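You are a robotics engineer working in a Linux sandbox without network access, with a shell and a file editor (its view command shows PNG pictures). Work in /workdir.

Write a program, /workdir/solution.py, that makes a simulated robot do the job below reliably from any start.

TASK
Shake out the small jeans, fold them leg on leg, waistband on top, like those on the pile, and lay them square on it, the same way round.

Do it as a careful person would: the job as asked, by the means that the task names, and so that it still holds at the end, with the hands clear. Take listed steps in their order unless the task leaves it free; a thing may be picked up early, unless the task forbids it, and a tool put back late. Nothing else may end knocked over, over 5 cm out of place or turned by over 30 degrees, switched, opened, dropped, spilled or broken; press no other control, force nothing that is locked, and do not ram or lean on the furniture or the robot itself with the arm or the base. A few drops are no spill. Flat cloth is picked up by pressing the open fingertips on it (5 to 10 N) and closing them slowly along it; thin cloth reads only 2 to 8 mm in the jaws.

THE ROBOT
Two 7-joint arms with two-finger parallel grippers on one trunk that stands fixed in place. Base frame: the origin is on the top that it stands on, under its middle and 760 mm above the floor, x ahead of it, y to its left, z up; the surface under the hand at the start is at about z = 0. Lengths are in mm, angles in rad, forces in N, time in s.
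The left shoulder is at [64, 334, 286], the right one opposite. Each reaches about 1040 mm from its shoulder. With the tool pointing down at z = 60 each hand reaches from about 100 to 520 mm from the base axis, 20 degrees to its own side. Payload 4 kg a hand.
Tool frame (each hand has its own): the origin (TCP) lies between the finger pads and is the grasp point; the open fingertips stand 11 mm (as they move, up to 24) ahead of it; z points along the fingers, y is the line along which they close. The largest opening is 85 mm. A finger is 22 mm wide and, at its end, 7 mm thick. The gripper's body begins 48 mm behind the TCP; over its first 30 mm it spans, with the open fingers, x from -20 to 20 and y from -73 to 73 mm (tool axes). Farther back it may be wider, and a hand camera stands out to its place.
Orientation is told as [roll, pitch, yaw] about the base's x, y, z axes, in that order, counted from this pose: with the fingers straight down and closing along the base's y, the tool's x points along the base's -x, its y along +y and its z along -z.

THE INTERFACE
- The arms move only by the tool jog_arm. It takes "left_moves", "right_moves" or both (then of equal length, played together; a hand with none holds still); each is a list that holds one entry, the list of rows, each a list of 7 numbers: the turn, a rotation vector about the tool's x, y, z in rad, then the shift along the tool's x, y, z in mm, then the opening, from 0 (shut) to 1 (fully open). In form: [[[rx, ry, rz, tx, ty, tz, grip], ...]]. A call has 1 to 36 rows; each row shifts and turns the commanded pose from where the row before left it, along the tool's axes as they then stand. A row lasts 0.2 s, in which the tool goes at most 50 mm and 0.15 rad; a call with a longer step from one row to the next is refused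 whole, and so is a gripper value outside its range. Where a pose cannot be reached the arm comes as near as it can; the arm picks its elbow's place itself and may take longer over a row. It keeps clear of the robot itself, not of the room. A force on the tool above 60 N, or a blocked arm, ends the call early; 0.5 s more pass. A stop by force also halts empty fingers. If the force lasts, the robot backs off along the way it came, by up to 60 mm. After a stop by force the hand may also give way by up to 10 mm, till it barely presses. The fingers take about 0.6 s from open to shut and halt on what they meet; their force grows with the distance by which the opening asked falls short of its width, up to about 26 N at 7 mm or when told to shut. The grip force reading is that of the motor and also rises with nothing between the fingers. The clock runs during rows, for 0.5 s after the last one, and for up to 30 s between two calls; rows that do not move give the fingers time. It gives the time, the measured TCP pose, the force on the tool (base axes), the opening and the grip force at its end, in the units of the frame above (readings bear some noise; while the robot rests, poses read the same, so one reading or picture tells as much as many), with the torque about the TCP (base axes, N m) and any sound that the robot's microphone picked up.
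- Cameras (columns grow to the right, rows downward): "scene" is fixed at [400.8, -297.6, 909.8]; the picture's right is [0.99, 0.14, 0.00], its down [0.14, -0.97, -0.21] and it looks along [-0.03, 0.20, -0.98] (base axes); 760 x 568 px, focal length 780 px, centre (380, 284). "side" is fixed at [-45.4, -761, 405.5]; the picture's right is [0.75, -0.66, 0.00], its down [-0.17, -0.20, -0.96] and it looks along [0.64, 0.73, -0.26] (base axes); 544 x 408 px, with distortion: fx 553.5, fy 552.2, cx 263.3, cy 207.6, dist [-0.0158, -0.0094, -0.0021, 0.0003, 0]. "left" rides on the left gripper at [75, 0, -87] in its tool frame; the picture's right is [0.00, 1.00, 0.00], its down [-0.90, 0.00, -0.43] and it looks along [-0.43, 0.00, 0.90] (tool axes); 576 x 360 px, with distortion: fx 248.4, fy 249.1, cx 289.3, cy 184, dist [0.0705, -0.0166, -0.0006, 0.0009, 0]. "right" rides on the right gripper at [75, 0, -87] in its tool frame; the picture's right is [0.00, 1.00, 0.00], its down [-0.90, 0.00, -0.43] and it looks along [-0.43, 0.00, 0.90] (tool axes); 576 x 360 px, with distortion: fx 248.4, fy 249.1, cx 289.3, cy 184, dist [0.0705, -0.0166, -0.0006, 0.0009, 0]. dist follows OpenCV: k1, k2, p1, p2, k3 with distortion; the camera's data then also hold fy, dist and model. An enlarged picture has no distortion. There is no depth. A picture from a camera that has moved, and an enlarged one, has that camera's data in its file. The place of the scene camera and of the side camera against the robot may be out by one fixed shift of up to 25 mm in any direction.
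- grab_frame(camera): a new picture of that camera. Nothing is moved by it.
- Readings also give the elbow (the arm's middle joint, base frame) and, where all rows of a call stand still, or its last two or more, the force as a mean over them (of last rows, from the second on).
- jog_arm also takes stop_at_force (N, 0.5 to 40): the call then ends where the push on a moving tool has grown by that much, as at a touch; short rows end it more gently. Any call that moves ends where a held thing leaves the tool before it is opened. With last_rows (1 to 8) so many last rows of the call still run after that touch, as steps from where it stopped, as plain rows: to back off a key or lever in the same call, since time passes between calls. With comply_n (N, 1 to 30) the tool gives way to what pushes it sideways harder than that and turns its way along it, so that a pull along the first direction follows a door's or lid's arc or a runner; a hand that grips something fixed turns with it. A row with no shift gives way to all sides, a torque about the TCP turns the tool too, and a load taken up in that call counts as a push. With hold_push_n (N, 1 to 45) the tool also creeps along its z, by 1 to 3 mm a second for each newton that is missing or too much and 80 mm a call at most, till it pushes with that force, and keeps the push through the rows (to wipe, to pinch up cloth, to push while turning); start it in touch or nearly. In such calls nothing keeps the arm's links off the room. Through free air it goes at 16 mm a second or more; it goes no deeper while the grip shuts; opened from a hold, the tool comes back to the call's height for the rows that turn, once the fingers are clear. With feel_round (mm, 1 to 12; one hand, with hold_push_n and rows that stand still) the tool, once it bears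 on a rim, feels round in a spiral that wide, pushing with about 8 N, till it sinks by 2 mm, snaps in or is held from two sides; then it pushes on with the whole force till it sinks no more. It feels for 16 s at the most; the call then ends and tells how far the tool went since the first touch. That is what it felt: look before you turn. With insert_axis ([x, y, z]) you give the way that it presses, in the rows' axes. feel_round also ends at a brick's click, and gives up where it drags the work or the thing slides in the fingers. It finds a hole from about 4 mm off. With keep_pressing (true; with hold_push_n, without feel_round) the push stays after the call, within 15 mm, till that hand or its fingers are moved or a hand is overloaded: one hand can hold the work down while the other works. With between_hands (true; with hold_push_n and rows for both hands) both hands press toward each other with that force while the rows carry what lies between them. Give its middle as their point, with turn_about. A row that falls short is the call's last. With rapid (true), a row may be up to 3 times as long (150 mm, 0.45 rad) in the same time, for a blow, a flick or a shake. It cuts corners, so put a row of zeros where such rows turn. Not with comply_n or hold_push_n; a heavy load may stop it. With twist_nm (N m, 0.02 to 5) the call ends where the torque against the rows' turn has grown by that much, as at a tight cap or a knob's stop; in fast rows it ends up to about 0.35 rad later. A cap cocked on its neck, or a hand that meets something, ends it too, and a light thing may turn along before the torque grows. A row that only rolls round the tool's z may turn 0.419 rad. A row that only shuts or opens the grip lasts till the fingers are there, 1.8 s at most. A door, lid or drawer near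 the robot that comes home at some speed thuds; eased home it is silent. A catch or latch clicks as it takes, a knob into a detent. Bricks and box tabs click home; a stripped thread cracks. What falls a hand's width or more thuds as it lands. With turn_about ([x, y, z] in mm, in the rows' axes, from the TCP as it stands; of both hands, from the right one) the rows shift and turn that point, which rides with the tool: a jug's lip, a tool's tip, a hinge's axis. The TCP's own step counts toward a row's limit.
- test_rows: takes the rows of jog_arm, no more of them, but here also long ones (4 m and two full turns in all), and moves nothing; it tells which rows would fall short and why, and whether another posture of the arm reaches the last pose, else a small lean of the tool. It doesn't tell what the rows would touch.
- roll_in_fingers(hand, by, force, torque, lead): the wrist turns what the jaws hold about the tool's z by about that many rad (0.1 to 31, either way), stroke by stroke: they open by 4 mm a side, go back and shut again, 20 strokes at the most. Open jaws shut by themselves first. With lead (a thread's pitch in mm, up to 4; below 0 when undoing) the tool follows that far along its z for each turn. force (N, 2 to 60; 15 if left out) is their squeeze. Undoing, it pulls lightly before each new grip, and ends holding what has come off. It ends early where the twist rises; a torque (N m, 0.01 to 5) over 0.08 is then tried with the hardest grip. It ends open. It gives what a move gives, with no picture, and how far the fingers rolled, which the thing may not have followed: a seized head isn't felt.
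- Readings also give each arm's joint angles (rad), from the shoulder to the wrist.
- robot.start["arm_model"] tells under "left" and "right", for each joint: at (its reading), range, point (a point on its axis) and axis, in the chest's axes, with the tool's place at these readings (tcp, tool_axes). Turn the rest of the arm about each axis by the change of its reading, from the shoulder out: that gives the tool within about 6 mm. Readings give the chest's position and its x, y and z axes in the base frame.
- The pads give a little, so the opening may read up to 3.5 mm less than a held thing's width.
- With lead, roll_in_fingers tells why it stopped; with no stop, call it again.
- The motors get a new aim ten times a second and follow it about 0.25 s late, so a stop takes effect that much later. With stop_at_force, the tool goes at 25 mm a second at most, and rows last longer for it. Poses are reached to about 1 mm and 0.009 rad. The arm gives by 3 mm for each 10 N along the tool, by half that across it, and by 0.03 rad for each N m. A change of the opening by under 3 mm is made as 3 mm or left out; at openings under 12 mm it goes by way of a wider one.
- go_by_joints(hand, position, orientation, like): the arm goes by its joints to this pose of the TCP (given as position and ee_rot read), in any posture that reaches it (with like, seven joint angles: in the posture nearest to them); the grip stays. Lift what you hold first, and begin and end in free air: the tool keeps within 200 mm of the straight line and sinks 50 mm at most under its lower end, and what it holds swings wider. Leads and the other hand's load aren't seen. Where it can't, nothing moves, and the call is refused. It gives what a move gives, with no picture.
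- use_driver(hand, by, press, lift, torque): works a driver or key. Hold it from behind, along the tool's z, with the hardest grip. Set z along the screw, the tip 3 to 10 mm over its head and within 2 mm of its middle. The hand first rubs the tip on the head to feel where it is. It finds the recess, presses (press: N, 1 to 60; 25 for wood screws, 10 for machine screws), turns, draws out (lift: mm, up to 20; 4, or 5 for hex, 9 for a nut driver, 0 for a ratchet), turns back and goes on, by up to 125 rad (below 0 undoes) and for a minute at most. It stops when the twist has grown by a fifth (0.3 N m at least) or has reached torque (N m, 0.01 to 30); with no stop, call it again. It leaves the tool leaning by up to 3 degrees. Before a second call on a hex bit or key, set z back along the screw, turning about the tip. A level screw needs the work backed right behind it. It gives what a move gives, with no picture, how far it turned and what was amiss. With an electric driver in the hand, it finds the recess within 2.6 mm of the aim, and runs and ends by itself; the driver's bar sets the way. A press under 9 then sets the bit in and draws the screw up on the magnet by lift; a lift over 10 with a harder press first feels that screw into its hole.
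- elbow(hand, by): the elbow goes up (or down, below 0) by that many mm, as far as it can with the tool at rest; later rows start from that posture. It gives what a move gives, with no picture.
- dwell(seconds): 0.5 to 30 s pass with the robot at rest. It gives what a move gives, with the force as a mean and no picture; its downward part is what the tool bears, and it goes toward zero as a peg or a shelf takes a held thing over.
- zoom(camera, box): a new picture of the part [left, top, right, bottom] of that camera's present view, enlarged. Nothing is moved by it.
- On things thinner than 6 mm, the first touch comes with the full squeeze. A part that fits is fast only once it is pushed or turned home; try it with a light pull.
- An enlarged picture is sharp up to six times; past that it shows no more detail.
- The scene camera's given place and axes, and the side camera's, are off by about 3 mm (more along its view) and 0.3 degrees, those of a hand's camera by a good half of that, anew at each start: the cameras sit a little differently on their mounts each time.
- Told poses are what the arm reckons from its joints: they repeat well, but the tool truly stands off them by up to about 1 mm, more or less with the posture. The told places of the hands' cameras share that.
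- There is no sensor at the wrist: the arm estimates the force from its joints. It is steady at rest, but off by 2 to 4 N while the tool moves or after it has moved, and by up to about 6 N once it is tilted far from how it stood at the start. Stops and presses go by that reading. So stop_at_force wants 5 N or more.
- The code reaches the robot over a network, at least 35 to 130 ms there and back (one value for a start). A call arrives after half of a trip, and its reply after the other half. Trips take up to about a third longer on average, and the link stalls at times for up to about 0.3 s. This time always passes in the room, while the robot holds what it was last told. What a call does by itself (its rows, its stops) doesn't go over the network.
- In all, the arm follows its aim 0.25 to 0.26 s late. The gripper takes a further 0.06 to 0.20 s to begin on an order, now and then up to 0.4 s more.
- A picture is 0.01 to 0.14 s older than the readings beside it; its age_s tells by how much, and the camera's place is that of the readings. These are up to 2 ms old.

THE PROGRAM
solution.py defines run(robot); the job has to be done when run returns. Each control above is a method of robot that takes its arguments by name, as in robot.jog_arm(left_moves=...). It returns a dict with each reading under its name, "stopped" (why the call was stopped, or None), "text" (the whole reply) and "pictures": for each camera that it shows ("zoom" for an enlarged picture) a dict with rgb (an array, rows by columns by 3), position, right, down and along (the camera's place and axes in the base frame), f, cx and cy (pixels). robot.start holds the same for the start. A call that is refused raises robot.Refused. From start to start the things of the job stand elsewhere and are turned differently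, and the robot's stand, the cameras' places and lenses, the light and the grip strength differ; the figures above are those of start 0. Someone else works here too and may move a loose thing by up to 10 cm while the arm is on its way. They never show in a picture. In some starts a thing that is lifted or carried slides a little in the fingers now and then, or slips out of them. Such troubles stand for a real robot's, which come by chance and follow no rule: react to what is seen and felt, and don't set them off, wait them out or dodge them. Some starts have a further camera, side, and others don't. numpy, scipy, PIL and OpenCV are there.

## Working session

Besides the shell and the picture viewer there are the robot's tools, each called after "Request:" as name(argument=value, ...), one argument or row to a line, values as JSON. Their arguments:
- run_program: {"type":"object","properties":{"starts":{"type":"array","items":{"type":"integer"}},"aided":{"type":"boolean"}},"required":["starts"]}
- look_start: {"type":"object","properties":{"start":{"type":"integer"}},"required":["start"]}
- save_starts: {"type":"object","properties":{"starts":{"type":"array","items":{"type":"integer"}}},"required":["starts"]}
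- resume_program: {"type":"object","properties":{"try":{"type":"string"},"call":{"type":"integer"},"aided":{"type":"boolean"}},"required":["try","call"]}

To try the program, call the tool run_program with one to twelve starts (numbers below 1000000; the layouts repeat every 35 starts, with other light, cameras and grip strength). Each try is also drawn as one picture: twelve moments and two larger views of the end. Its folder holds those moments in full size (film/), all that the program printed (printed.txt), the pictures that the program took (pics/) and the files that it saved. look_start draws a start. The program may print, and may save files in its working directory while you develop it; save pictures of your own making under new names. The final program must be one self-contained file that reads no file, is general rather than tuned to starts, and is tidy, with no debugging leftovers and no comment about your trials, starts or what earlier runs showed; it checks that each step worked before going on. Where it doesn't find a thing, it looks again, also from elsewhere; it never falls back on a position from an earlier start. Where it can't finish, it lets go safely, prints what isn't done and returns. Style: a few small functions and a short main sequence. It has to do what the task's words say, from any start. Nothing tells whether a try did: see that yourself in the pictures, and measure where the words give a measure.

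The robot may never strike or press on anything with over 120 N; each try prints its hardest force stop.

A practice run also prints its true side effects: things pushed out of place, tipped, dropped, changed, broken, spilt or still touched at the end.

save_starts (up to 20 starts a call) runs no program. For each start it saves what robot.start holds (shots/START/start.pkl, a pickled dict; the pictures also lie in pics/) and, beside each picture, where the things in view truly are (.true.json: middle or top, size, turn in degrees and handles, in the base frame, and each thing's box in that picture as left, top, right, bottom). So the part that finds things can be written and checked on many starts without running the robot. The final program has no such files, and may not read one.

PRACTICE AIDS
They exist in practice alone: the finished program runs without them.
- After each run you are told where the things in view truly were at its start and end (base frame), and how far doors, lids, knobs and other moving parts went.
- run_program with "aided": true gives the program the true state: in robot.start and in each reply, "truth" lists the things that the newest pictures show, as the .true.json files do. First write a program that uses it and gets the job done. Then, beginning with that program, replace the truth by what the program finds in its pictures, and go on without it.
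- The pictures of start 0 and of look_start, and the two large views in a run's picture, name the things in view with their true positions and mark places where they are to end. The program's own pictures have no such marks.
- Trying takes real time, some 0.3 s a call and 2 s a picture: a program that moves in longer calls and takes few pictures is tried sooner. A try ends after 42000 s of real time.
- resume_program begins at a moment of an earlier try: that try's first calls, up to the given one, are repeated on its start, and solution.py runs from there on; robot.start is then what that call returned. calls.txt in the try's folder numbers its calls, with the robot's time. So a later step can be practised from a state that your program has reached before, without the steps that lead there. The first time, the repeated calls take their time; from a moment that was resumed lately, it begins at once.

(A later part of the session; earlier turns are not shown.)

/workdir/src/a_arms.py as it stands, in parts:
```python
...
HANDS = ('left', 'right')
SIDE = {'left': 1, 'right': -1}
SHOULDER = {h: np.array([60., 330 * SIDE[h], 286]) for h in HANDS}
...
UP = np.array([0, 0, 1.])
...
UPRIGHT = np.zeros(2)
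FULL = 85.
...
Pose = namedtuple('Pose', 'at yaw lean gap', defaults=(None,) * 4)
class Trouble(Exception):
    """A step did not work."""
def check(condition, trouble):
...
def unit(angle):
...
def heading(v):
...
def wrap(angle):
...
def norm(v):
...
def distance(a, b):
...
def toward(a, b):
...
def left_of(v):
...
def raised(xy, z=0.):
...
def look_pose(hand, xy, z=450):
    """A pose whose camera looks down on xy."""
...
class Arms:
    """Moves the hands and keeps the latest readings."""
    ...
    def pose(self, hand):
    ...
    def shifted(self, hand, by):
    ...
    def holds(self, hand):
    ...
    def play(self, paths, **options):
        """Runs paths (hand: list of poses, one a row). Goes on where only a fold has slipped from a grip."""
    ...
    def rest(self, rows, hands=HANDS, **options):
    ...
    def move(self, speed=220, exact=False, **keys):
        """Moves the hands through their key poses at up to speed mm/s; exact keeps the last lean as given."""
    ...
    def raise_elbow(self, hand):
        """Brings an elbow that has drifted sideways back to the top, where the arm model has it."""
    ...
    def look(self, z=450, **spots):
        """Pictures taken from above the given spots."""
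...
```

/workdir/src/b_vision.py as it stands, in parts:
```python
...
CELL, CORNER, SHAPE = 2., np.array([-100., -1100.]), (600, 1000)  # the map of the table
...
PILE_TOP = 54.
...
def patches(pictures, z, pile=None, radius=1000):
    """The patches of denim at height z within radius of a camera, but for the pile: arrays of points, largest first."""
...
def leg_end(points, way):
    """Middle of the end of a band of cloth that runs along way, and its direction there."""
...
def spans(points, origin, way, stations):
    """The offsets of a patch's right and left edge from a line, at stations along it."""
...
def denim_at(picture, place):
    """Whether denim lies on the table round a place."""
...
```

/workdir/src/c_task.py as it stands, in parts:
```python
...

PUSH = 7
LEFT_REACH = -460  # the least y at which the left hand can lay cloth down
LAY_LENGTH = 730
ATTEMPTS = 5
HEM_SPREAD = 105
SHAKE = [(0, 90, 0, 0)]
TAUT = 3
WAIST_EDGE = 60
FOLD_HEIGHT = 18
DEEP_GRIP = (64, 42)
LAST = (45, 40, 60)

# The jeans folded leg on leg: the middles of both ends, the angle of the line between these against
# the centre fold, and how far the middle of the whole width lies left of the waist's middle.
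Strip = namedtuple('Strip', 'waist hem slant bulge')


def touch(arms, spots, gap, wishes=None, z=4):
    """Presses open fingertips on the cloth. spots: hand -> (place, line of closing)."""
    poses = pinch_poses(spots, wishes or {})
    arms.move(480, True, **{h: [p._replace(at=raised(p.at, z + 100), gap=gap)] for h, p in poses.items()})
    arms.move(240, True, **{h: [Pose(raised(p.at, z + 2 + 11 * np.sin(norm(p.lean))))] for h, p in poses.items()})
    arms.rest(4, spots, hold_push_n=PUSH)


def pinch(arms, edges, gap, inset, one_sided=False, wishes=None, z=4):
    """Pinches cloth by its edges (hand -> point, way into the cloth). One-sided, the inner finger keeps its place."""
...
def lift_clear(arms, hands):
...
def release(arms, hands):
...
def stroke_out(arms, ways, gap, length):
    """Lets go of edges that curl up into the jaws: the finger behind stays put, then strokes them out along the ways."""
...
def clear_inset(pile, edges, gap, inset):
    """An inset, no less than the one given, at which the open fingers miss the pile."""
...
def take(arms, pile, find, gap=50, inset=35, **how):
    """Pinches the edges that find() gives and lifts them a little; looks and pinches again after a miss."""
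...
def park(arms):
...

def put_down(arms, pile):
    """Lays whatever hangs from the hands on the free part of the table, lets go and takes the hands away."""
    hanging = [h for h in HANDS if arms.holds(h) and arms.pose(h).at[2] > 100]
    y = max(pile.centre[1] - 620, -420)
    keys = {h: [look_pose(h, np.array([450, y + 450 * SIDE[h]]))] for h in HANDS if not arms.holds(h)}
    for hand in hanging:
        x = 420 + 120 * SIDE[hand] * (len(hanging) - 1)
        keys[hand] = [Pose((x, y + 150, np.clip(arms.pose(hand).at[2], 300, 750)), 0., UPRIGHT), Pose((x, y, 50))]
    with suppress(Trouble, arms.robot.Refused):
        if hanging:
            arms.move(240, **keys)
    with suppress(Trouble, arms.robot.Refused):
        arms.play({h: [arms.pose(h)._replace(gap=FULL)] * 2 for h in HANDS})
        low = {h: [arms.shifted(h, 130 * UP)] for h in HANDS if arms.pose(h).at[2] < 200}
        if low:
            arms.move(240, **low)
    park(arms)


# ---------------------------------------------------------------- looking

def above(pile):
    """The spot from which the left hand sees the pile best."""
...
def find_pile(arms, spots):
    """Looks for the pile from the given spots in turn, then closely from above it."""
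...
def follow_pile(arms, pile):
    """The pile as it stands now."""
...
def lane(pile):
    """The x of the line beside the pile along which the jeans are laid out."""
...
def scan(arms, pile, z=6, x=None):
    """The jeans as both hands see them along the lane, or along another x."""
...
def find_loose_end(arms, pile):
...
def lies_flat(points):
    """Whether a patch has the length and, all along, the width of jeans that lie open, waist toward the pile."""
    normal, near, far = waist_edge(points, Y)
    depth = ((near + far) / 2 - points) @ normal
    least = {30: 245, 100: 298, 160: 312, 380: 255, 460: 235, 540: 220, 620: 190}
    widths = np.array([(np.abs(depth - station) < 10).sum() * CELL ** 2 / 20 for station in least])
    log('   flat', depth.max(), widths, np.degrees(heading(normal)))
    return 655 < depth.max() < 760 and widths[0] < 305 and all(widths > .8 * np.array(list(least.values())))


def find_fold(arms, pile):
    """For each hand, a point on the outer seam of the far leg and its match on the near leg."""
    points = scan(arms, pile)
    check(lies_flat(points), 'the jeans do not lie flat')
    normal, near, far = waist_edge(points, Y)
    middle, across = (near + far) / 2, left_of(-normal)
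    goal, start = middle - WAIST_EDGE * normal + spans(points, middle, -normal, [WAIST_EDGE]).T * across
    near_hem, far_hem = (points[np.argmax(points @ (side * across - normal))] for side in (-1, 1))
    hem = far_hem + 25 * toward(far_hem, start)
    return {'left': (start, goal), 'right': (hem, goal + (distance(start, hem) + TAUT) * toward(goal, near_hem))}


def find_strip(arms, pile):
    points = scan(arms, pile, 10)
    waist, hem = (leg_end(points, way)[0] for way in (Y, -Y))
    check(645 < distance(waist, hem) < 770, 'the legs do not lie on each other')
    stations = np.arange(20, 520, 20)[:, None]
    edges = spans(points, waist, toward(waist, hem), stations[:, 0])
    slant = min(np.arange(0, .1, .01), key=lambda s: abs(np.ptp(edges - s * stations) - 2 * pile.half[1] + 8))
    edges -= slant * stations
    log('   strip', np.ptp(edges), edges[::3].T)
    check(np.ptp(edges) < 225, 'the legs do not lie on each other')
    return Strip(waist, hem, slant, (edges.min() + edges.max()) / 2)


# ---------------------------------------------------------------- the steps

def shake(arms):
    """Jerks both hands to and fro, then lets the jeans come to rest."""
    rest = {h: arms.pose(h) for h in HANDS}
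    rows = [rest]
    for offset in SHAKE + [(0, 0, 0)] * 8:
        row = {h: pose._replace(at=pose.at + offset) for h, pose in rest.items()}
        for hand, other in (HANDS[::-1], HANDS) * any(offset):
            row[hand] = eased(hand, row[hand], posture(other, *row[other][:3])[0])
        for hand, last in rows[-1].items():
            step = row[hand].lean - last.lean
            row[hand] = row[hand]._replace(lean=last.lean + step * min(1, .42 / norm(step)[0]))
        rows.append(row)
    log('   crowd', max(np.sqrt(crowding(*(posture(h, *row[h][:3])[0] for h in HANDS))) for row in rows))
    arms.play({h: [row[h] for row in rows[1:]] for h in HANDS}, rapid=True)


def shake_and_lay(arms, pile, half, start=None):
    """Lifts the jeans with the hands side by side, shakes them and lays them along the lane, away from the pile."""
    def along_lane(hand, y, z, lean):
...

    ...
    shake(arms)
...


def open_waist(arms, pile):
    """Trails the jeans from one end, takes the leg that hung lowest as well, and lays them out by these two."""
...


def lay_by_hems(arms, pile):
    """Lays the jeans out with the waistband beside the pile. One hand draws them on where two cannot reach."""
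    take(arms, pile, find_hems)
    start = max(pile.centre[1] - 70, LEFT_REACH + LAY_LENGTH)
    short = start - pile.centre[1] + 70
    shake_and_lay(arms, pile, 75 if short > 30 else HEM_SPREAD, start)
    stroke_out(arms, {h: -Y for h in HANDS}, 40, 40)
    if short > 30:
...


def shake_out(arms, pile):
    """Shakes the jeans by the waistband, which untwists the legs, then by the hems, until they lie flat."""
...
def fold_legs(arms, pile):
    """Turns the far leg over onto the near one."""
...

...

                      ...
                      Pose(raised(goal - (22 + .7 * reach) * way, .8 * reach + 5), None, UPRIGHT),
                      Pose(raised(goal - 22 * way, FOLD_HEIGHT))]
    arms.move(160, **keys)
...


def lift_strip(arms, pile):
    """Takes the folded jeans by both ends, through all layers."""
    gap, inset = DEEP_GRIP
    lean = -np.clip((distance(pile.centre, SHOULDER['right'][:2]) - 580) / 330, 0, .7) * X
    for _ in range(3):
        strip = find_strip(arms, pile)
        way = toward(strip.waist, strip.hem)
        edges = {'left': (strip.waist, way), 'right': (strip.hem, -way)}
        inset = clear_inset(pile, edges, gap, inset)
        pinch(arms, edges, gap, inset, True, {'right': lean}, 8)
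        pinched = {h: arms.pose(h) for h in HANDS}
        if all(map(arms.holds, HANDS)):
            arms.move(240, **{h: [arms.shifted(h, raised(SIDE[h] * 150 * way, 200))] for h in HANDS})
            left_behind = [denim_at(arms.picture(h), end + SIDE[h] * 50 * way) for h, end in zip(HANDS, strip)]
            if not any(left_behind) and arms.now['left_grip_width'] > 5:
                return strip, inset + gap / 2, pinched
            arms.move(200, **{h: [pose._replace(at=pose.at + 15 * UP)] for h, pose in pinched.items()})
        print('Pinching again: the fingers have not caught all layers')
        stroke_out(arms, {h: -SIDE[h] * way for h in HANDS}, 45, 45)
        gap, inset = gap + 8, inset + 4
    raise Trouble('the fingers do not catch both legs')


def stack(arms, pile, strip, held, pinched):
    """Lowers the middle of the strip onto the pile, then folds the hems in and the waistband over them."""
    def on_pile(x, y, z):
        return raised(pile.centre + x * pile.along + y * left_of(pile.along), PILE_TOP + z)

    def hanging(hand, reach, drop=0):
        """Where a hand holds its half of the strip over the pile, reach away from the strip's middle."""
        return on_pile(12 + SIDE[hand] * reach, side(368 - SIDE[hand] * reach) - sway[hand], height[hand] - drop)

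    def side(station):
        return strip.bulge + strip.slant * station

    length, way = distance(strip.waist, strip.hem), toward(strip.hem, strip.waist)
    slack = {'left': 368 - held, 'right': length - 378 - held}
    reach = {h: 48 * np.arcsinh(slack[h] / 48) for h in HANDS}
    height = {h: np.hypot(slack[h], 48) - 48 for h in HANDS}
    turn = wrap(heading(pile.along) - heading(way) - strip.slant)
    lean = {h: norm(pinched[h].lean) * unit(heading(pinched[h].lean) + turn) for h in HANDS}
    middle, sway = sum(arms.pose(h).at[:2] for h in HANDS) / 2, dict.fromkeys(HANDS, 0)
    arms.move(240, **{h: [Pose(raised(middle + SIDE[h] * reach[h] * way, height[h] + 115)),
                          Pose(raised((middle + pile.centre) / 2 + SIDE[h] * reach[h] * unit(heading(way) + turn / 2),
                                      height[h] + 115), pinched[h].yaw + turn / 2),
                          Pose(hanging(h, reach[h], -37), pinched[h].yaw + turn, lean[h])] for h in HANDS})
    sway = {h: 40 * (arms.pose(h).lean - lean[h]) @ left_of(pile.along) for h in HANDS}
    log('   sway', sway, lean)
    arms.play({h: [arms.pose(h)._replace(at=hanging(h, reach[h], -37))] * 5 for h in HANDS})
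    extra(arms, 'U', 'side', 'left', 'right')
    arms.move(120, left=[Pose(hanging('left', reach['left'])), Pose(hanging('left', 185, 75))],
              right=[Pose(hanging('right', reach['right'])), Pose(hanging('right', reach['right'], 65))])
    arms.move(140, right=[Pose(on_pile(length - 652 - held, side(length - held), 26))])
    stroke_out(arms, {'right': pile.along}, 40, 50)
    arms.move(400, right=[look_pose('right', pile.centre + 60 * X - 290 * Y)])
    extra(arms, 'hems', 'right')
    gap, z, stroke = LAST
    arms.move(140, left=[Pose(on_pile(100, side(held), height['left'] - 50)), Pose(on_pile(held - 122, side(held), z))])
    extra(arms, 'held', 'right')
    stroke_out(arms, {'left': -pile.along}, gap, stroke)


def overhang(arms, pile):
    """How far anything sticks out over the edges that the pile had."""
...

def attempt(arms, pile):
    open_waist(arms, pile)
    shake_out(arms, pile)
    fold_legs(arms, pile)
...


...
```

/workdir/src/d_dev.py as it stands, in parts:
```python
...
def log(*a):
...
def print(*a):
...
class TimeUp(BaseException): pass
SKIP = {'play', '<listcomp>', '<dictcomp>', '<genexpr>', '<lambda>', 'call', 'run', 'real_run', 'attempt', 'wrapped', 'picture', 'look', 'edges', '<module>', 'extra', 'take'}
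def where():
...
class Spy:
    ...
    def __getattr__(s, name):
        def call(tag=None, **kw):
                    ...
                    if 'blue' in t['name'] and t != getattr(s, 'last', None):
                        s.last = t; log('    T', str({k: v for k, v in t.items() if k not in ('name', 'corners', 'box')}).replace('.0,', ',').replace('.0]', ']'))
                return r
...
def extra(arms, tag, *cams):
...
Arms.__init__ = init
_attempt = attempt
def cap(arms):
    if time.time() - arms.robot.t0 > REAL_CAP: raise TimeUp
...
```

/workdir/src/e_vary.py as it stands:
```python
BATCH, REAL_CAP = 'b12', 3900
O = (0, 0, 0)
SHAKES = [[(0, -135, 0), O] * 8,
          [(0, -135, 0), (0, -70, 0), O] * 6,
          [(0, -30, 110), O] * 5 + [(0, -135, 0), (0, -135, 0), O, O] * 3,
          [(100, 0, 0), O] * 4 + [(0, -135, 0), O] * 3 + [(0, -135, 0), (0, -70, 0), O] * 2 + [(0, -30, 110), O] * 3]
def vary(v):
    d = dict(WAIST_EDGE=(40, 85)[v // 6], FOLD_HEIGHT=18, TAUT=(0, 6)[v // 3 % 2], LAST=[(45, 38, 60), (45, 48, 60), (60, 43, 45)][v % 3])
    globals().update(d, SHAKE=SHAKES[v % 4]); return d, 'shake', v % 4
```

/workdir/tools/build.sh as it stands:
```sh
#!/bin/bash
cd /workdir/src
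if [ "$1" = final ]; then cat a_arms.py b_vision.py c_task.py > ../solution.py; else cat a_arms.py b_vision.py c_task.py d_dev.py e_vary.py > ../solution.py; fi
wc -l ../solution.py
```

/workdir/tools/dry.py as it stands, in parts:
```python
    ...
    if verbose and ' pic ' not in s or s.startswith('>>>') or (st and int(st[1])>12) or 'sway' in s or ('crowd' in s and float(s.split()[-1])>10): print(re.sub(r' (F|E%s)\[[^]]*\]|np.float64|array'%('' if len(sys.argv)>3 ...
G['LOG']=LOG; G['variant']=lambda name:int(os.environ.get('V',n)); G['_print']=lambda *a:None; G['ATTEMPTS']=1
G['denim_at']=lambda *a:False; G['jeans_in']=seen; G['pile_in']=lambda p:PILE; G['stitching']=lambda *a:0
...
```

```bash
cd /workdir; cp src/c_task.py tools/old/c12.py; python3 - <<'E'
import re
s=open('src/c_task.py').read()
def rep(a,b):
    global s
    assert s.count(a)==1,(s.count(a),a); s=s.replace(a,b)
def between(a,b,new):
    global s
    i=s.index(a); j=s.index(b,i); s=s[:i]+new+s[j:]
between('PUSH = 7','def touch','''PUSH = 7
LEFT_REACH = -460  # the least y at which the left hand can lay cloth down
LAY_LENGTH = 730
WORKING_TIME = 1000  # no new attempt is begun after that many seconds
SHAKE = [(0, -135, 0), (0, 0, 0)] * 8 + [(0, 0, 0)] * 8
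HEM_GRIP = (50, 35, False, 0, 40)
DEEP_GRIP = (80, 55)
HEM_FOLD = (26, 90)
LAST = (60, 43, 45)

# The jeans folded leg on leg: the middles of both ends, and how far the middle of their whole width
# lies left of the line between these.
Strip = namedtuple('Strip', 'waist hem bulge')


''')
between('def put_down','# ---------------------------------------------------------------- looking','''def put_down(arms, pile):
    """Trails whatever hangs from the hands along the free part of the table, lets go and takes the hands away."""
    hanging = [h for h in HANDS if arms.holds(h) and arms.pose(h).at[2] > 100]
    start, end = pile.centre[1] - 230, max(pile.centre[1] - 720, -430)
    keys = {h: [look_pose(h, np.array([450, (start + end) / 2 + 520 * SIDE[h]]))] for h in HANDS}
    for hand in hanging:
        x = lane(pile) + (105 * SIDE[hand] if len(hanging) == 2 else 30)
        height = max(arms.pose(hand).at[2], 300)
        keys[hand] = [Pose((x, start, height), None, UPRIGHT), Pose((x, start - 130, height * .8)), Pose((x, end, 50))]
    with suppress(Trouble, arms.robot.Refused):
        if hanging:
            arms.move(260, **keys)
    with suppress(Trouble, arms.robot.Refused):
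        arms.play({h: [arms.pose(h)._replace(gap=FULL)] * 2 for h in HANDS})
        low = {h: [arms.shifted(h, 130 * UP)] for h in HANDS if arms.pose(h).at[2] < 200}
        if low:
            arms.move(240, **low)
    park(arms)


''')
rep('''    least = {30: 245, 100: 298, 160: 312, 380: 255, 460: 235, 540: 220, 620: 190}
''','''    least = {30: 243, 100: 278, 160: 286, 380: 248, 460: 226, 540: 214, 620: 180}
''')
rep("return 655 < depth.max() < 760 and widths[0] < 305 and all(widths > .8 * np.array(list(least.values())))","return 675 < depth.max() < 765 and widths[0] < 305 and all(widths > list(least.values()))")
rep("middle - WAIST_EDGE * normal + spans(points, middle, -normal, [WAIST_EDGE])","middle - 85 * normal + spans(points, middle, -normal, [85])")
rep("(distance(start, hem) + TAUT) *","distance(start, hem) *")
between('def find_strip','# ---------------------------------------------------------------- the steps','''def find_strip(arms, pile):
    points = scan(arms, pile, 10)
    waist, hem = (leg_end(points, way)[0] for way in (Y, -Y))
    check(665 < distance(waist, hem) < 770, 'the legs do not lie on each other')
    edges = spans(points, waist, toward(waist, hem), np.arange(20, 660, 20))
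    log('   strip', np.ptp(edges), distance(waist, hem), edges[::3].T)
    check(np.ptp(edges) < 215, 'the legs do not lie on each other')
    return Strip(waist, hem, (edges.min() + edges.max()) / 2)


def overhang(arms, pile):
    """How far cloth sticks out over the edges that the pile had, each seen from straight above."""
    axes, out = np.array([pile.along, left_of(pile.along)]), []
    for corner in ((1, -1), (-1, 1)):
        picture, = arms.look(400, left=np.maximum(pile.centre + corner * pile.half @ axes, (300, -np.inf)))
        found = patches([picture], PILE_TOP + 25)
        check(found, 'the pile is not in sight')
        points = min(found, key=lambda patch: distance(patch.mean(0), pile.centre))
        out += list(((points - pile.centre) @ axes.T * corner).max(0) - pile.half)
    log('   overhang far right near left', np.array(out))
    return max(out)


''')
rep("for offset in SHAKE + [(0, 0, 0)] * 8:","for offset in SHAKE:")
between('def shake_and_lay','def open_waist','''def shake_and_lay(arms, pile, half, start=None, longer=0):
    """Lifts the jeans with the hands side by side, shakes them and lays them along the lane, away from the pile."""
    def along_lane(hand, y, z, lean):
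        yaw = np.pi * np.round(arms.pose(hand).yaw / np.pi)
        return Pose(np.array([lane(pile) + half * SIDE[hand], y, z]), yaw, lean * Y * (hand == 'right'))

    check(all(map(arms.holds, HANDS)), 'the jeans slipped from a hand')
    beside, top = pile.centre[1] - 70, 745 + longer
    start = start or beside
    end = max(start - LAY_LENGTH - longer, LEFT_REACH - longer / 2)
    arms.move(350, **{h: [arms.shifted(h, 100 * UP * (arms.pose(h).at[2] < 200)), along_lane(h, beside, top, 1.1),
                          along_lane(h, start, top, 1.1)] for h in HANDS})
    shake(arms)
    last = np.array([end + 60, top + 47 - start + end, .1])
    bend = np.array([start - 175, top - 140, .6])
    for path in ([(start - 60, top - 75, .9), bend, (bend + last) / 2], [last, (end, 12, 0)]):
        arms.move(220, **{h: [along_lane(h, *place) for place in path] for h in HANDS})
        arms.raise_elbow('right')


''')
rep('''    take(arms, pile, find_hems)
    start = max(pile.centre[1] - 70, LEFT_REACH + LAY_LENGTH)
''','''    gap, inset, one_sided, longer, stroke = HEM_GRIP
    take(arms, pile, find_hems, gap, inset, one_sided=one_sided)
    start = max(pile.centre[1] - 70, LEFT_REACH + LAY_LENGTH + longer / 2)
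''')
rep("75 if short > 30 else HEM_SPREAD, start)\n    stroke_out(arms, {h: -Y for h in HANDS}, 40, 40)","75 if short > 30 else 105, start, longer)\n    stroke_out(arms, {h: -Y for h in HANDS}, 40, stroke)")
rep("goal - 22 * way, FOLD_HEIGHT)","goal - 22 * way, 18)")
between('def lift_strip','def stack','''def lift_strip(arms, pile):
    """Takes the folded jeans by both ends, through all layers."""
    gap, inset = DEEP_GRIP
    lean = -np.clip((distance(pile.centre, SHOULDER['right'][:2]) - 580) / 330, 0, .7) * X
    for _ in range(3):
        strip = find_strip(arms, pile)
        way = toward(strip.waist, strip.hem)
        edges = {'left': (strip.waist, way), 'right': (strip.hem, -way)}
        inset = clear_inset(pile, edges, gap, inset)
        pinch(arms, edges, gap, inset, True, {'right': lean}, 8)
        pinched = {h: arms.pose(h) for h in HANDS}
        if all(map(arms.holds, HANDS)):
            arms.move(240, **{h: [arms.shifted(h, raised(SIDE[h] * 150 * way, 200))] for h in HANDS})
            extra(arms, 'lifted', 'left')
            thick = min(arms.now[h + '_grip_width'] for h in HANDS) > 6.2
            if thick and not denim_at(arms.picture('right'), strip.hem - 50 * way):
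                return strip, inset + gap / 2, pinched
            arms.move(200, **{h: [pose._replace(at=pose.at + 15 * UP)] for h, pose in pinched.items()})
        print('Pinching again: the fingers have not caught all layers')
        stroke_out(arms, {h: -SIDE[h] * way for h in HANDS}, 45, 45)
        inset += 8
    raise Trouble('the fingers do not catch both legs')


def on_pile(pile, x, y, z):
    return raised(pile.centre + x * pile.along + y * left_of(pile.along), PILE_TOP + z)


''')
s=s[:s.index('def stack')]+'''def stack(arms, pile, strip, held, pinched):
    """Lowers the middle of the strip onto the pile, then folds the hems in and the waistband over them."""
    def hanging(hand, reach, drop=0):
        """Where a hand holds its half of the strip over the pile, reach away from the strip's middle."""
        return on_pile(pile, 12 + SIDE[hand] * reach, strip.bulge - sway[hand], height[hand] - drop)

    length, way = distance(strip.waist, strip.hem), toward(strip.hem, strip.waist)
    slack = {'left': 368 - held, 'right': length - 378 - held}
    reach = {h: 48 * np.arcsinh(slack[h] / 48) for h in HANDS}
    height = {h: np.hypot(slack[h], 48) - 48 for h in HANDS}
    turn = wrap(heading(pile.along) - heading(way))
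    lean = {h: norm(pinched[h].lean) * unit(heading(pinched[h].lean) + turn) for h in HANDS}
    middle, sway = sum(arms.pose(h).at[:2] for h in HANDS) / 2, dict.fromkeys(HANDS, 0)
    arms.move(240, **{h: [Pose(raised(middle + SIDE[h] * reach[h] * way, height[h] + 115)),
                          Pose(raised((middle + pile.centre) / 2 + SIDE[h] * reach[h] * unit(heading(way) + turn / 2),
                                      height[h] + 115), pinched[h].yaw + turn / 2),
                          Pose(hanging(h, reach[h], -37), pinched[h].yaw + turn, lean[h])] for h in HANDS})
    sway = {h: 40 * (arms.pose(h).lean - lean[h]) @ left_of(pile.along) for h in HANDS}
    log('   sway', sway, lean)
    arms.play({h: [arms.pose(h)._replace(at=hanging(h, reach[h], -37))] * 5 for h in HANDS})
    extra(arms, 'U', 'side', 'left', 'right')
    arms.move(120, left=[Pose(hanging('left', reach['left'])), Pose(hanging('left', 185, 75))],
              right=[Pose(hanging('right', reach['right'])), Pose(hanging('right', reach['right'], 65))])
    z, stroke = HEM_FOLD
    arms.move(140, right=[Pose(on_pile(pile, length - 652 - held, strip.bulge, z))])
    stroke_out(arms, {'right': pile.along}, 40, stroke)
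    arms.move(400, right=[look_pose('right', pile.centre + 60 * X - 290 * Y)])
    extra(arms, 'hems', 'right')
    gap, z, stroke = LAST
    arms.move(140, left=[Pose(on_pile(pile, 100, strip.bulge - 8, height['left'] - 50)),
                         Pose(on_pile(pile, held - 130, strip.bulge - 12, z))])
    extra(arms, 'held', 'right')
    stroke_out(arms, {'left': -pile.along}, gap, stroke)


def pat(arms, pile):
    """Presses the waistband and the far fold down."""
    for x in (-98, 108):
        spot = on_pile(pile, x, -25 * (x < 0), 0)[:2]
        extra(arms, 'pat', 'side', 'right')
        touch(arms, {'left': (spot, left_of(pile.along))}, FULL, z=PILE_TOP + 40)
        arms.rest(2, ['left'], hold_push_n=14)
        lift_clear(arms, ['left'])


def loosen(arms, pile):
    """Lifts the jeans by their top layer alone, off the pile if they lie there, so that they fall open."""
    def find_top(*_):
        return {'left': (spot, way)}

    try:
        points = scan(arms, pile)
        check(len(points) * CELL ** 2 > 30000, 'the jeans lie on the pile')
        end, way = leg_end(points, Y)
        spot, z = end - 40 * way + 25 * left_of(way), 8
        arms.look(right=np.array([450, min(spot[1] - 450, -330)]))
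    except Trouble:
        spot, way, z = on_pile(pile, -80, 10, 0)[:2], pile.along, PILE_TOP + 35
    for gap in (30, 45, 60):
        pinch(arms, {'left': (spot, way)}, gap, 0, z=z)
        if arms.holds('left'):
            return arms.move(350, left=[arms.shifted('left', 150 * UP), Pose((430, pile.centre[1] - 150, 850), 0.)],
                             right=[look_pose('right', np.array([450, pile.centre[1] - 740]))])
        release(arms, ['left'])


def fold_and_stack(arms, pile):
    open_waist(arms, pile)
    shake_out(arms, pile)
    fold_legs(arms, pile)
    pile = follow_pile(arms, pile)
    stack(arms, pile, *lift_strip(arms, pile))
    pat(arms, pile)
    return overhang(arms, pile)


def run(robot):
    arms = Arms(robot)
    park(arms)
    pile = find_pile(arms, [(450, 330), (500, 80), (450, 550)])
    while arms.now['time_s'] < WORKING_TIME:
        try:
            out = fold_and_stack(arms, pile)
            print('The jeans lie on the pile and stick out by %.0f mm.' % out)
            check(out < -50, 'the jeans do not lie square')
            return
        except (Trouble, robot.Refused) as trouble:
            print('Starting again:', trouble)
            put_down(arms, pile)
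            with suppress(Trouble, robot.Refused):
                loosen(arms, pile)
            put_down(arms, pile)
    print('Not done: the jeans are not folded and stacked.')
'''
s=s.replace('''    def find_top(*_):
        return {'left': (spot, way)}

''','')
open('src/c_task.py','w').write(s)
d=open('src/d_dev.py').read()
d=d.replace("if k not in ('name', 'corners', 'box')","if k not in ('name', 'box')")
d=d.replace('''_attempt = attempt
''','''_attempt = fold_and_stack
''').replace('''def attempt(arms, pile):
    cap(arms)
''','''def fold_and_stack(arms, pile):
    if time.time() - arms.robot.t0 > REAL_CAP: find_loose_end(arms, pile)
    cap(arms)
''').replace("'attempt',","'fold_and_stack',")
open('src/d_dev.py','w').write(d)
open('src/e_vary.py','w').write('''BATCH, REAL_CAP = 'b13', 5200
def vary(v):
    d = dict(HEM_GRIP=[(50, 35, False, 0, 50), (44, 10, True, 32, 30), (44, 16, True, 26, 32)][v % 3], HEM_FOLD=[(26, 90), (20, 85)][v // 3 % 2],
             LAST=[(60, 43, 45), (60, 38, 70)][v // 6])
    globals().update(d); return d
''')
t=open('tools/dry.py').read()
t=t.replace("G['ATTEMPTS']=1","G['WORKING_TIME']=100")
open('tools/dry.py','w').write(t)
E
tools/build.sh; V=1 python3 tools/dry.py 20 v 2>&1 | tail -62
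```

```text
1021 ../solution.py
#81 [143.5/4] fold_legs.move s0 l:[262,135,18] w7 L[-4,4] Y-90 r:[258,-467,18] w7 L[-7,5] Y-90 
#84 [144.3/4] fold_legs.stroke_out s0 l:[262,135,18] w14.0 L[-4,4] Y-90 r:[258,-467,18] w14.0 L[-7,5] Y-90 
#85 [145.6/4] fold_legs.stroke_out.move s0 l:[221,135,18] w40.0 L[-5,5] Y-90 r:[217,-467,20] w40.0 L[-9,6] Y-90 
#86 [146.8/4] fold_legs.stroke_out.lift_clear.move s0 l:[220,136,118] w85.0 L[-5,5] Y-90 r:[215,-466,120] w85.0 L[-9,6] Y-90 
#87 [149.8/4] follow_pile.swing s0 l:[319,364,360] w85.0 L[10,0] Y-0 r:[217,-467,131] w85.0 L[-9,6] Y-90 
#89 [152.8/4] lift_strip.find_strip.scan.swing s0 l:[379,114,450] w85.0 L[10,0] Y-0 r:[217,-467,131] w85.0 L[-9,6] Y-90 
#90 [155.8/4] lift_strip.find_strip.scan.swing s0 l:[379,114,450] w85.0 L[10,0] Y-0 r:[379,-376,450] w85.0 L[10,0] Y-0 
   strip 180.8 715.9 [[-71.9,-86.6,-98.9,-101.4,-98.4,-92.9,-87.5,-82.0,-76.5,-71.1,-67.6],[66.5,70.0,73.4,76.9,78.3,75.7,73.2,70.7,68.0,65.5,63.0]]
   = find_strip Strip(waist=([335.02,222.14]),hem=([293.65,-492.53]),bulge=(-11.30))
#93 [157.1/4] lift_strip.pinch.touch.move s0 l:[332,167,110] w80.0 L[-6,0] Y-3 r:[298,-438,110] w80.0 L[-27,2] Y-3 
#94 [158.3/4] lift_strip.pinch.touch.move s0 l:[332,167,11] w80.0 L[-6,0] Y-3 r:[297,-438,15] w80.0 L[-27,2] Y-3 
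#95 [159.6/4] lift_strip.pinch.touch.rest s0 l:[332,167,11] w80.0 L[-6,0] Y-3 r:[297,-438,15] w80.0 L[-27,2] Y-3 
#96 [163.0/4] lift_strip.pinch s0 l:[331,130,22] w7 L[-6,0] Y-3 r:[304,-401,25] w7 L[-27,2] Y-3 
#97 [164.7/4] lift_strip.move s0 l:[321,-19,211] w7 L[-6,0] Y-3 r:[308,-251,215] w7 L[-27,2] Y-3 
#100 [168.7/5] stack.move s0 l:[454,353,320] w7 L[-3,4] Y-90 r:[225,353,291] w7 L[-17,31] Y-90 
   sway {'left': (-1.65),'right': (2.51)} {'left': ([2.38e-16,1.04e-01]),'right': ([-1.80e-16, 4.71e-01])}
#101 [170.2/5] stack s0 l:[454,354,320] w7 L[-3,4] Y-90 r:[225,350,291] w7 L[-17,31] Y-90 
#105 [172.0/5] stack.move s0 l:[522,354,208] w7 L[-3,4] Y-90 r:[225,350,189] w7 L[-17,31] Y-90 
#106 [173.5/5] stack.move s0 l:[522,354,208] w7 L[-3,4] Y-90 r:[294,353,80] w7 L[-17,31] Y-90 
#109 [174.3/5] stack.stroke_out s0 l:[522,354,208] w7 L[-3,4] Y-90 r:[294,353,80] w14.0 L[-17,31] Y-90 
#110 [176.4/5] stack.stroke_out.move s0 l:[522,354,208] w7 L[-3,4] Y-90 r:[396,354,86] w40.0 L[-16,32] Y-90 
#111 [177.6/5] stack.stroke_out.lift_clear.move s5 l:[522,354,208] w7 L[-3,4] Y-90 r:[395,362,191] w85.0 L[-7,54] Y-90 
#112 [179.8/5] stack.move s0 l:[522,354,208] w7 L[-3,4] Y-90 r:[329,74,450] w85.0 L[4,20] Y0 
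#114 [182.5/5] stack.move s0 l:[290,341,97] w7 L[-3,4] Y-90 r:[329,74,450] w85.0 L[4,20] Y0 
#118 [183.2/5] stack.stroke_out s0 l:[290,341,97] w14.0 L[-3,4] Y-90 r:[329,74,450] w85.0 L[4,20] Y0 
#119 [185.0/5] stack.stroke_out.move s1 l:[221,341,93] w60.0 L[-14,4] Y-90 r:[329,74,450] w85.0 L[4,20] Y0 
#120 [185.9/5] stack.stroke_out.lift_clear.move s0 l:[220,341,201] w85.0 L[-14,4] Y-90 r:[329,74,450] w85.0 L[4,20] Y0 
#123 [187.7/5] pat.touch.move s0 l:[227,339,194] w85.0 L[-21,0] Y-0 r:[329,74,450] w85.0 L[4,20] Y0 
#124 [188.6/5] pat.touch.move s0 l:[227,339,100] w85.0 L[-21,0] Y-0 r:[329,74,450] w85.0 L[4,20] Y0 
#125 [190.0/5] pat.touch.rest s0 l:[227,339,100] w85.0 L[-21,0] Y-0 r:[329,74,450] w85.0 L[4,20] Y0 
#126 [190.9/5] pat.rest s0 l:[227,339,100] w85.0 L[-21,0] Y-0 r:[329,74,450] w85.0 L[4,20] Y0 
#127 [191.9/5] pat.lift_clear.move s0 l:[227,339,210] w85.0 L[-21,0] Y0 r:[329,74,450] w85.0 L[4,20] Y0 
#130 [193.0/5] pat.touch.move s0 l:[433,364,194] w85.0 L[0,0] Y-0 r:[329,74,450] w85.0 L[4,20] Y0 
#131 [194.2/5] pat.touch.move s0 l:[433,364,96] w85.0 L[0,0] Y-0 r:[329,74,450] w85.0 L[4,20] Y0 
#132 [195.5/5] pat.touch.rest s0 l:[433,364,96] w85.0 L[0,0] Y-0 r:[329,74,450] w85.0 L[4,20] Y0 
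#133 [196.5/5] pat.rest s0 l:[433,364,96] w85.0 L[0,0] Y-0 r:[329,74,450] w85.0 L[4,20] Y0 
#134 [197.4/5] pat.lift_clear.move s0 l:[433,364,206] w85.0 L[0,0] Y-0 r:[329,74,450] w85.0 L[4,20] Y0 
#135 [200.4/5] overhang.swing s0 l:[401,264,400] w85.0 L[10,0] Y-0 r:[329,74,450] w85.0 L[4,20] Y0 
#137 [203.4/5] overhang.swing s0 l:[244,464,400] w85.0 L[10,0] Y-0 r:[329,74,450] w85.0 L[4,20] Y0 
   overhang far right near left [-1.0,0.0,-3.0,0.0]
>>> The jeans lie on the pile and stick out by 0 mm.
>>> Starting again: the jeans do not lie square
#144 [204.4/5] put_down s0 l:[244,464,400] w85.0 L[10,0] Y0 r:[329,74,450] w85.0 L[4,20] Y0 
#145 [207.4/5] put_down.park.swing s0 l:[394,330,450] w85.0 L[10,0] Y0 r:[329,74,450] w85.0 L[4,20] Y0 
#146 [210.4/5] put_down.park.swing s0 l:[394,330,450] w85.0 L[10,0] Y0 r:[394,-330,450] w85.0 L[10,0] Y0 
#147 [213.4/5] loosen.scan.swing s0 l:[379,114,450] w85.0 L[10,0] Y-0 r:[394,-330,450] w85.0 L[10,0] Y0 
#148 [216.4/5] loosen.scan.swing s0 l:[379,114,450] w85.0 L[10,0] Y-0 r:[379,-376,450] w85.0 L[10,0] Y-0 
#151 [219.4/5] loosen.swing s0 l:[379,114,450] w85.0 L[10,0] Y-0 r:[394,-477,450] w85.0 L[10,0] Y-0 
#153 [220.9/5] loosen.pinch.touch.move s0 l:[476,-27,121] w30.0 L[0,0] Y5 r:[394,-477,450] w85.0 L[10,0] Y-0 
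#154 [222.1/5] loosen.pinch.touch.move s0 l:[476,-27,10] w30.0 L[0,0] Y5 r:[394,-477,450] w85.0 L[10,0] Y-0 
#155 [223.4/5] loosen.pinch.touch.rest s0 l:[476,-27,10] w30.0 L[0,0] Y5 r:[394,-477,450] w85.0 L[10,0] Y-0 
#156 [225.4/5] loosen.pinch s0 l:[476,-27,10] w7 L[0,0] Y5 r:[394,-477,450] w85.0 L[10,0] Y-0 
#157 [228.7/5] loosen.move s1 l:[430,214,850] w7 L[56,-38] Y0 r:[394,-376,450] w85.0 L[10,0] Y-0 
#160 [234.1/6] put_down.move s1 l:[430,-356,50] w7 L[9,-12] Y0 r:[394,-631,450] w85.0 L[11,0] Y0 
#161 [235.0/6] put_down s0 l:[432,-359,37] w85.0 L[9,-12] Y0 r:[394,-631,450] w85.0 L[11,0] Y0 
#162 [236.2/6] put_down.move s0 l:[430,-356,180] w85.0 L[11,-16] Y0 r:[394,-631,450] w85.0 L[11,0] Y0 
#163 [239.2/6] put_down.park.swing s0 l:[394,330,450] w85.0 L[10,0] Y0 r:[394,-631,450] w85.0 L[11,0] Y0 
#164 [242.2/6] put_down.park.swing s0 l:[394,330,450] w85.0 L[10,0] Y0 r:[394,-330,450] w85.0 L[10,0] Y0 
>>> Not done: the jeans are not folded and stacked.
[] 242 6
   elbow left wall gap 285.0 at 203.0
   elbow right wall gap 284.0 at 36.0 wardrobe 217.0 at 65.0
```

```bash
cd /workdir; python3 - <<'E'
s=open('src/c_task.py').read()
a="        spot, z = end - 40 * way + 25 * left_of(way), 8\n"
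assert a in s
s=s.replace(a,"        spot, z = end - clear_inset(pile, {'left': (end, -way)}, 50, 40) * way + 25 * left_of(way), 8\n")
open('src/c_task.py','w').write(s)
E
tools/build.sh; for n in 0 1 2 3 4 8 12 21 23 30 32 6; do (V=1 python3 tools/dry.py $n 2>&1 | grep -v -E 'sway|Not done|stick out|not lie square' > /tmp/dry$n.txt) & done; wait; for n in 0 1 2 3 4 8 12 21 23 30 32 6; do cut -c1-170 /tmp/dry$n.txt; done
```

```text
1021 ../solution.py
==== 0 [325. 164.]
[] 252 85
   elbow left wall gap 228.0 at 214.0
   elbow right wall gap 298.0 at 175.0 wardrobe 122.0 at 64.0
==== 1 [475. 414.]
[] 243 81
   elbow left wall gap 178.0 at 204.0
   elbow right wall gap 127.0 at 58.0 wardrobe 70.0 at 65.0
==== 2 [425. 464.]
[] 243 83
   elbow left wall gap 234.0 at 226.0
   elbow right wall gap 168.0 at 58.0 wardrobe 105.0 at 102.0
==== 3 [275. 414.]
[] 242 85
   elbow left wall gap 370.0 at 204.0
   elbow right wall gap 326.0 at 58.0 wardrobe 191.0 at 31.0
==== 4 [275. 364.]
[] 242 87
   elbow left wall gap 334.0 at 203.0
   elbow right wall gap 334.0 at 36.0 wardrobe 243.0 at 31.0
==== 8 [325. 464.]
[] 243 84
   elbow left wall gap 330.0 at 229.0
   elbow right wall gap 268.0 at 58.0 wardrobe 123.0 at 31.0
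==== 12 [425.  64.]
#33 [60.9/31] open_waist.shake_and_lay.move s41 l:[530,-291,471] w7 L[29,-32] Y0 r:[270,-291,471] w7 L[0,2] Y0 
#48 [90.4/51] shake_out.shake_and_lay.move s15 l:[492,-291,471] w7 L[23,-33] Y0 r:[308,-291,471] w7 L[3,10] Y0 
#160 [232.9/87] loosen.pinch.touch.move s23 l:[566,-328,114] w30.0 L[60,6] Y5 r:[394,-777,450] w85.0 L[10,-6] Y0 
#161 [233.8/88] loosen.pinch.touch.move s30 l:[576,-327,20] w30.0 L[60,6] Y5 r:[394,-777,450] w85.0 L[10,-6] Y0 
[(53.0, 'right', 0, 6)] 254 89
   elbow left wall gap 216.0 at 215.0
   elbow right wall gap 172.0 at 58.0 wardrobe 313.0 at 156.0
==== 21 [275. 314.]
[] 251 84
   elbow left wall gap 290.0 at 213.0
   elbow right wall gap 334.0 at 52.0 wardrobe 284.0 at 65.0
==== 23 [225. 164.]
#33 [60.8/27] open_waist.shake_and_lay.move s27 l:[480,-240,421] w7 L[19,-20] Y0 r:[220,-240,421] w7 L[-9,-2] Y0 
[] 252 89
   elbow left wall gap 327.0 at 214.0
   elbow right wall gap 357.0 at 58.0 wardrobe 351.0 at 82.0
==== 30 [475. 114.]
#33 [61.0/26] open_waist.shake_and_lay.move s21 l:[530,-265,447] w7 L[26,-27] Y0 r:[270,-266,446] w7 L[-3,4] Y0 
[] 253 88
   elbow left wall gap 139.0 at 215.0
   elbow right wall gap 122.0 at 58.0 wardrobe 266.0 at 156.0
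==== 32 [425. 364.]
[] 242 84
   elbow left wall gap 184.0 at 204.0
   elbow right wall gap 183.0 at 36.0 wardrobe 139.0 at 65.0
==== 6 [487.  98.]
#33 [61.1/25] open_waist.shake_and_lay.move s27 l:[530,-274,454] w7 L[26,-29] Y0 r:[270,-274,454] w7 L[-2,2] Y0 
>>> Starting again: the jeans lie against the pile
#52 [89.5/32] loosen.pinch.touch.move s16 l:[626,-294,114] w30.0 L[60,6] Y6 r:[394,-743,450] w85.0 L[10,-6] Y0 
#53 [90.5/33] loosen.pinch.touch.move s23 l:[637,-293,20] w30.0 L[60,6] Y6 r:[394,-743,450] w85.0 L[10,-6] Y0 
[] 111 47
   elbow left wall gap 173.0 at 36.0
   elbow right wall gap 107.0 at 58.0 wardrobe 301.0 at 97.0
```

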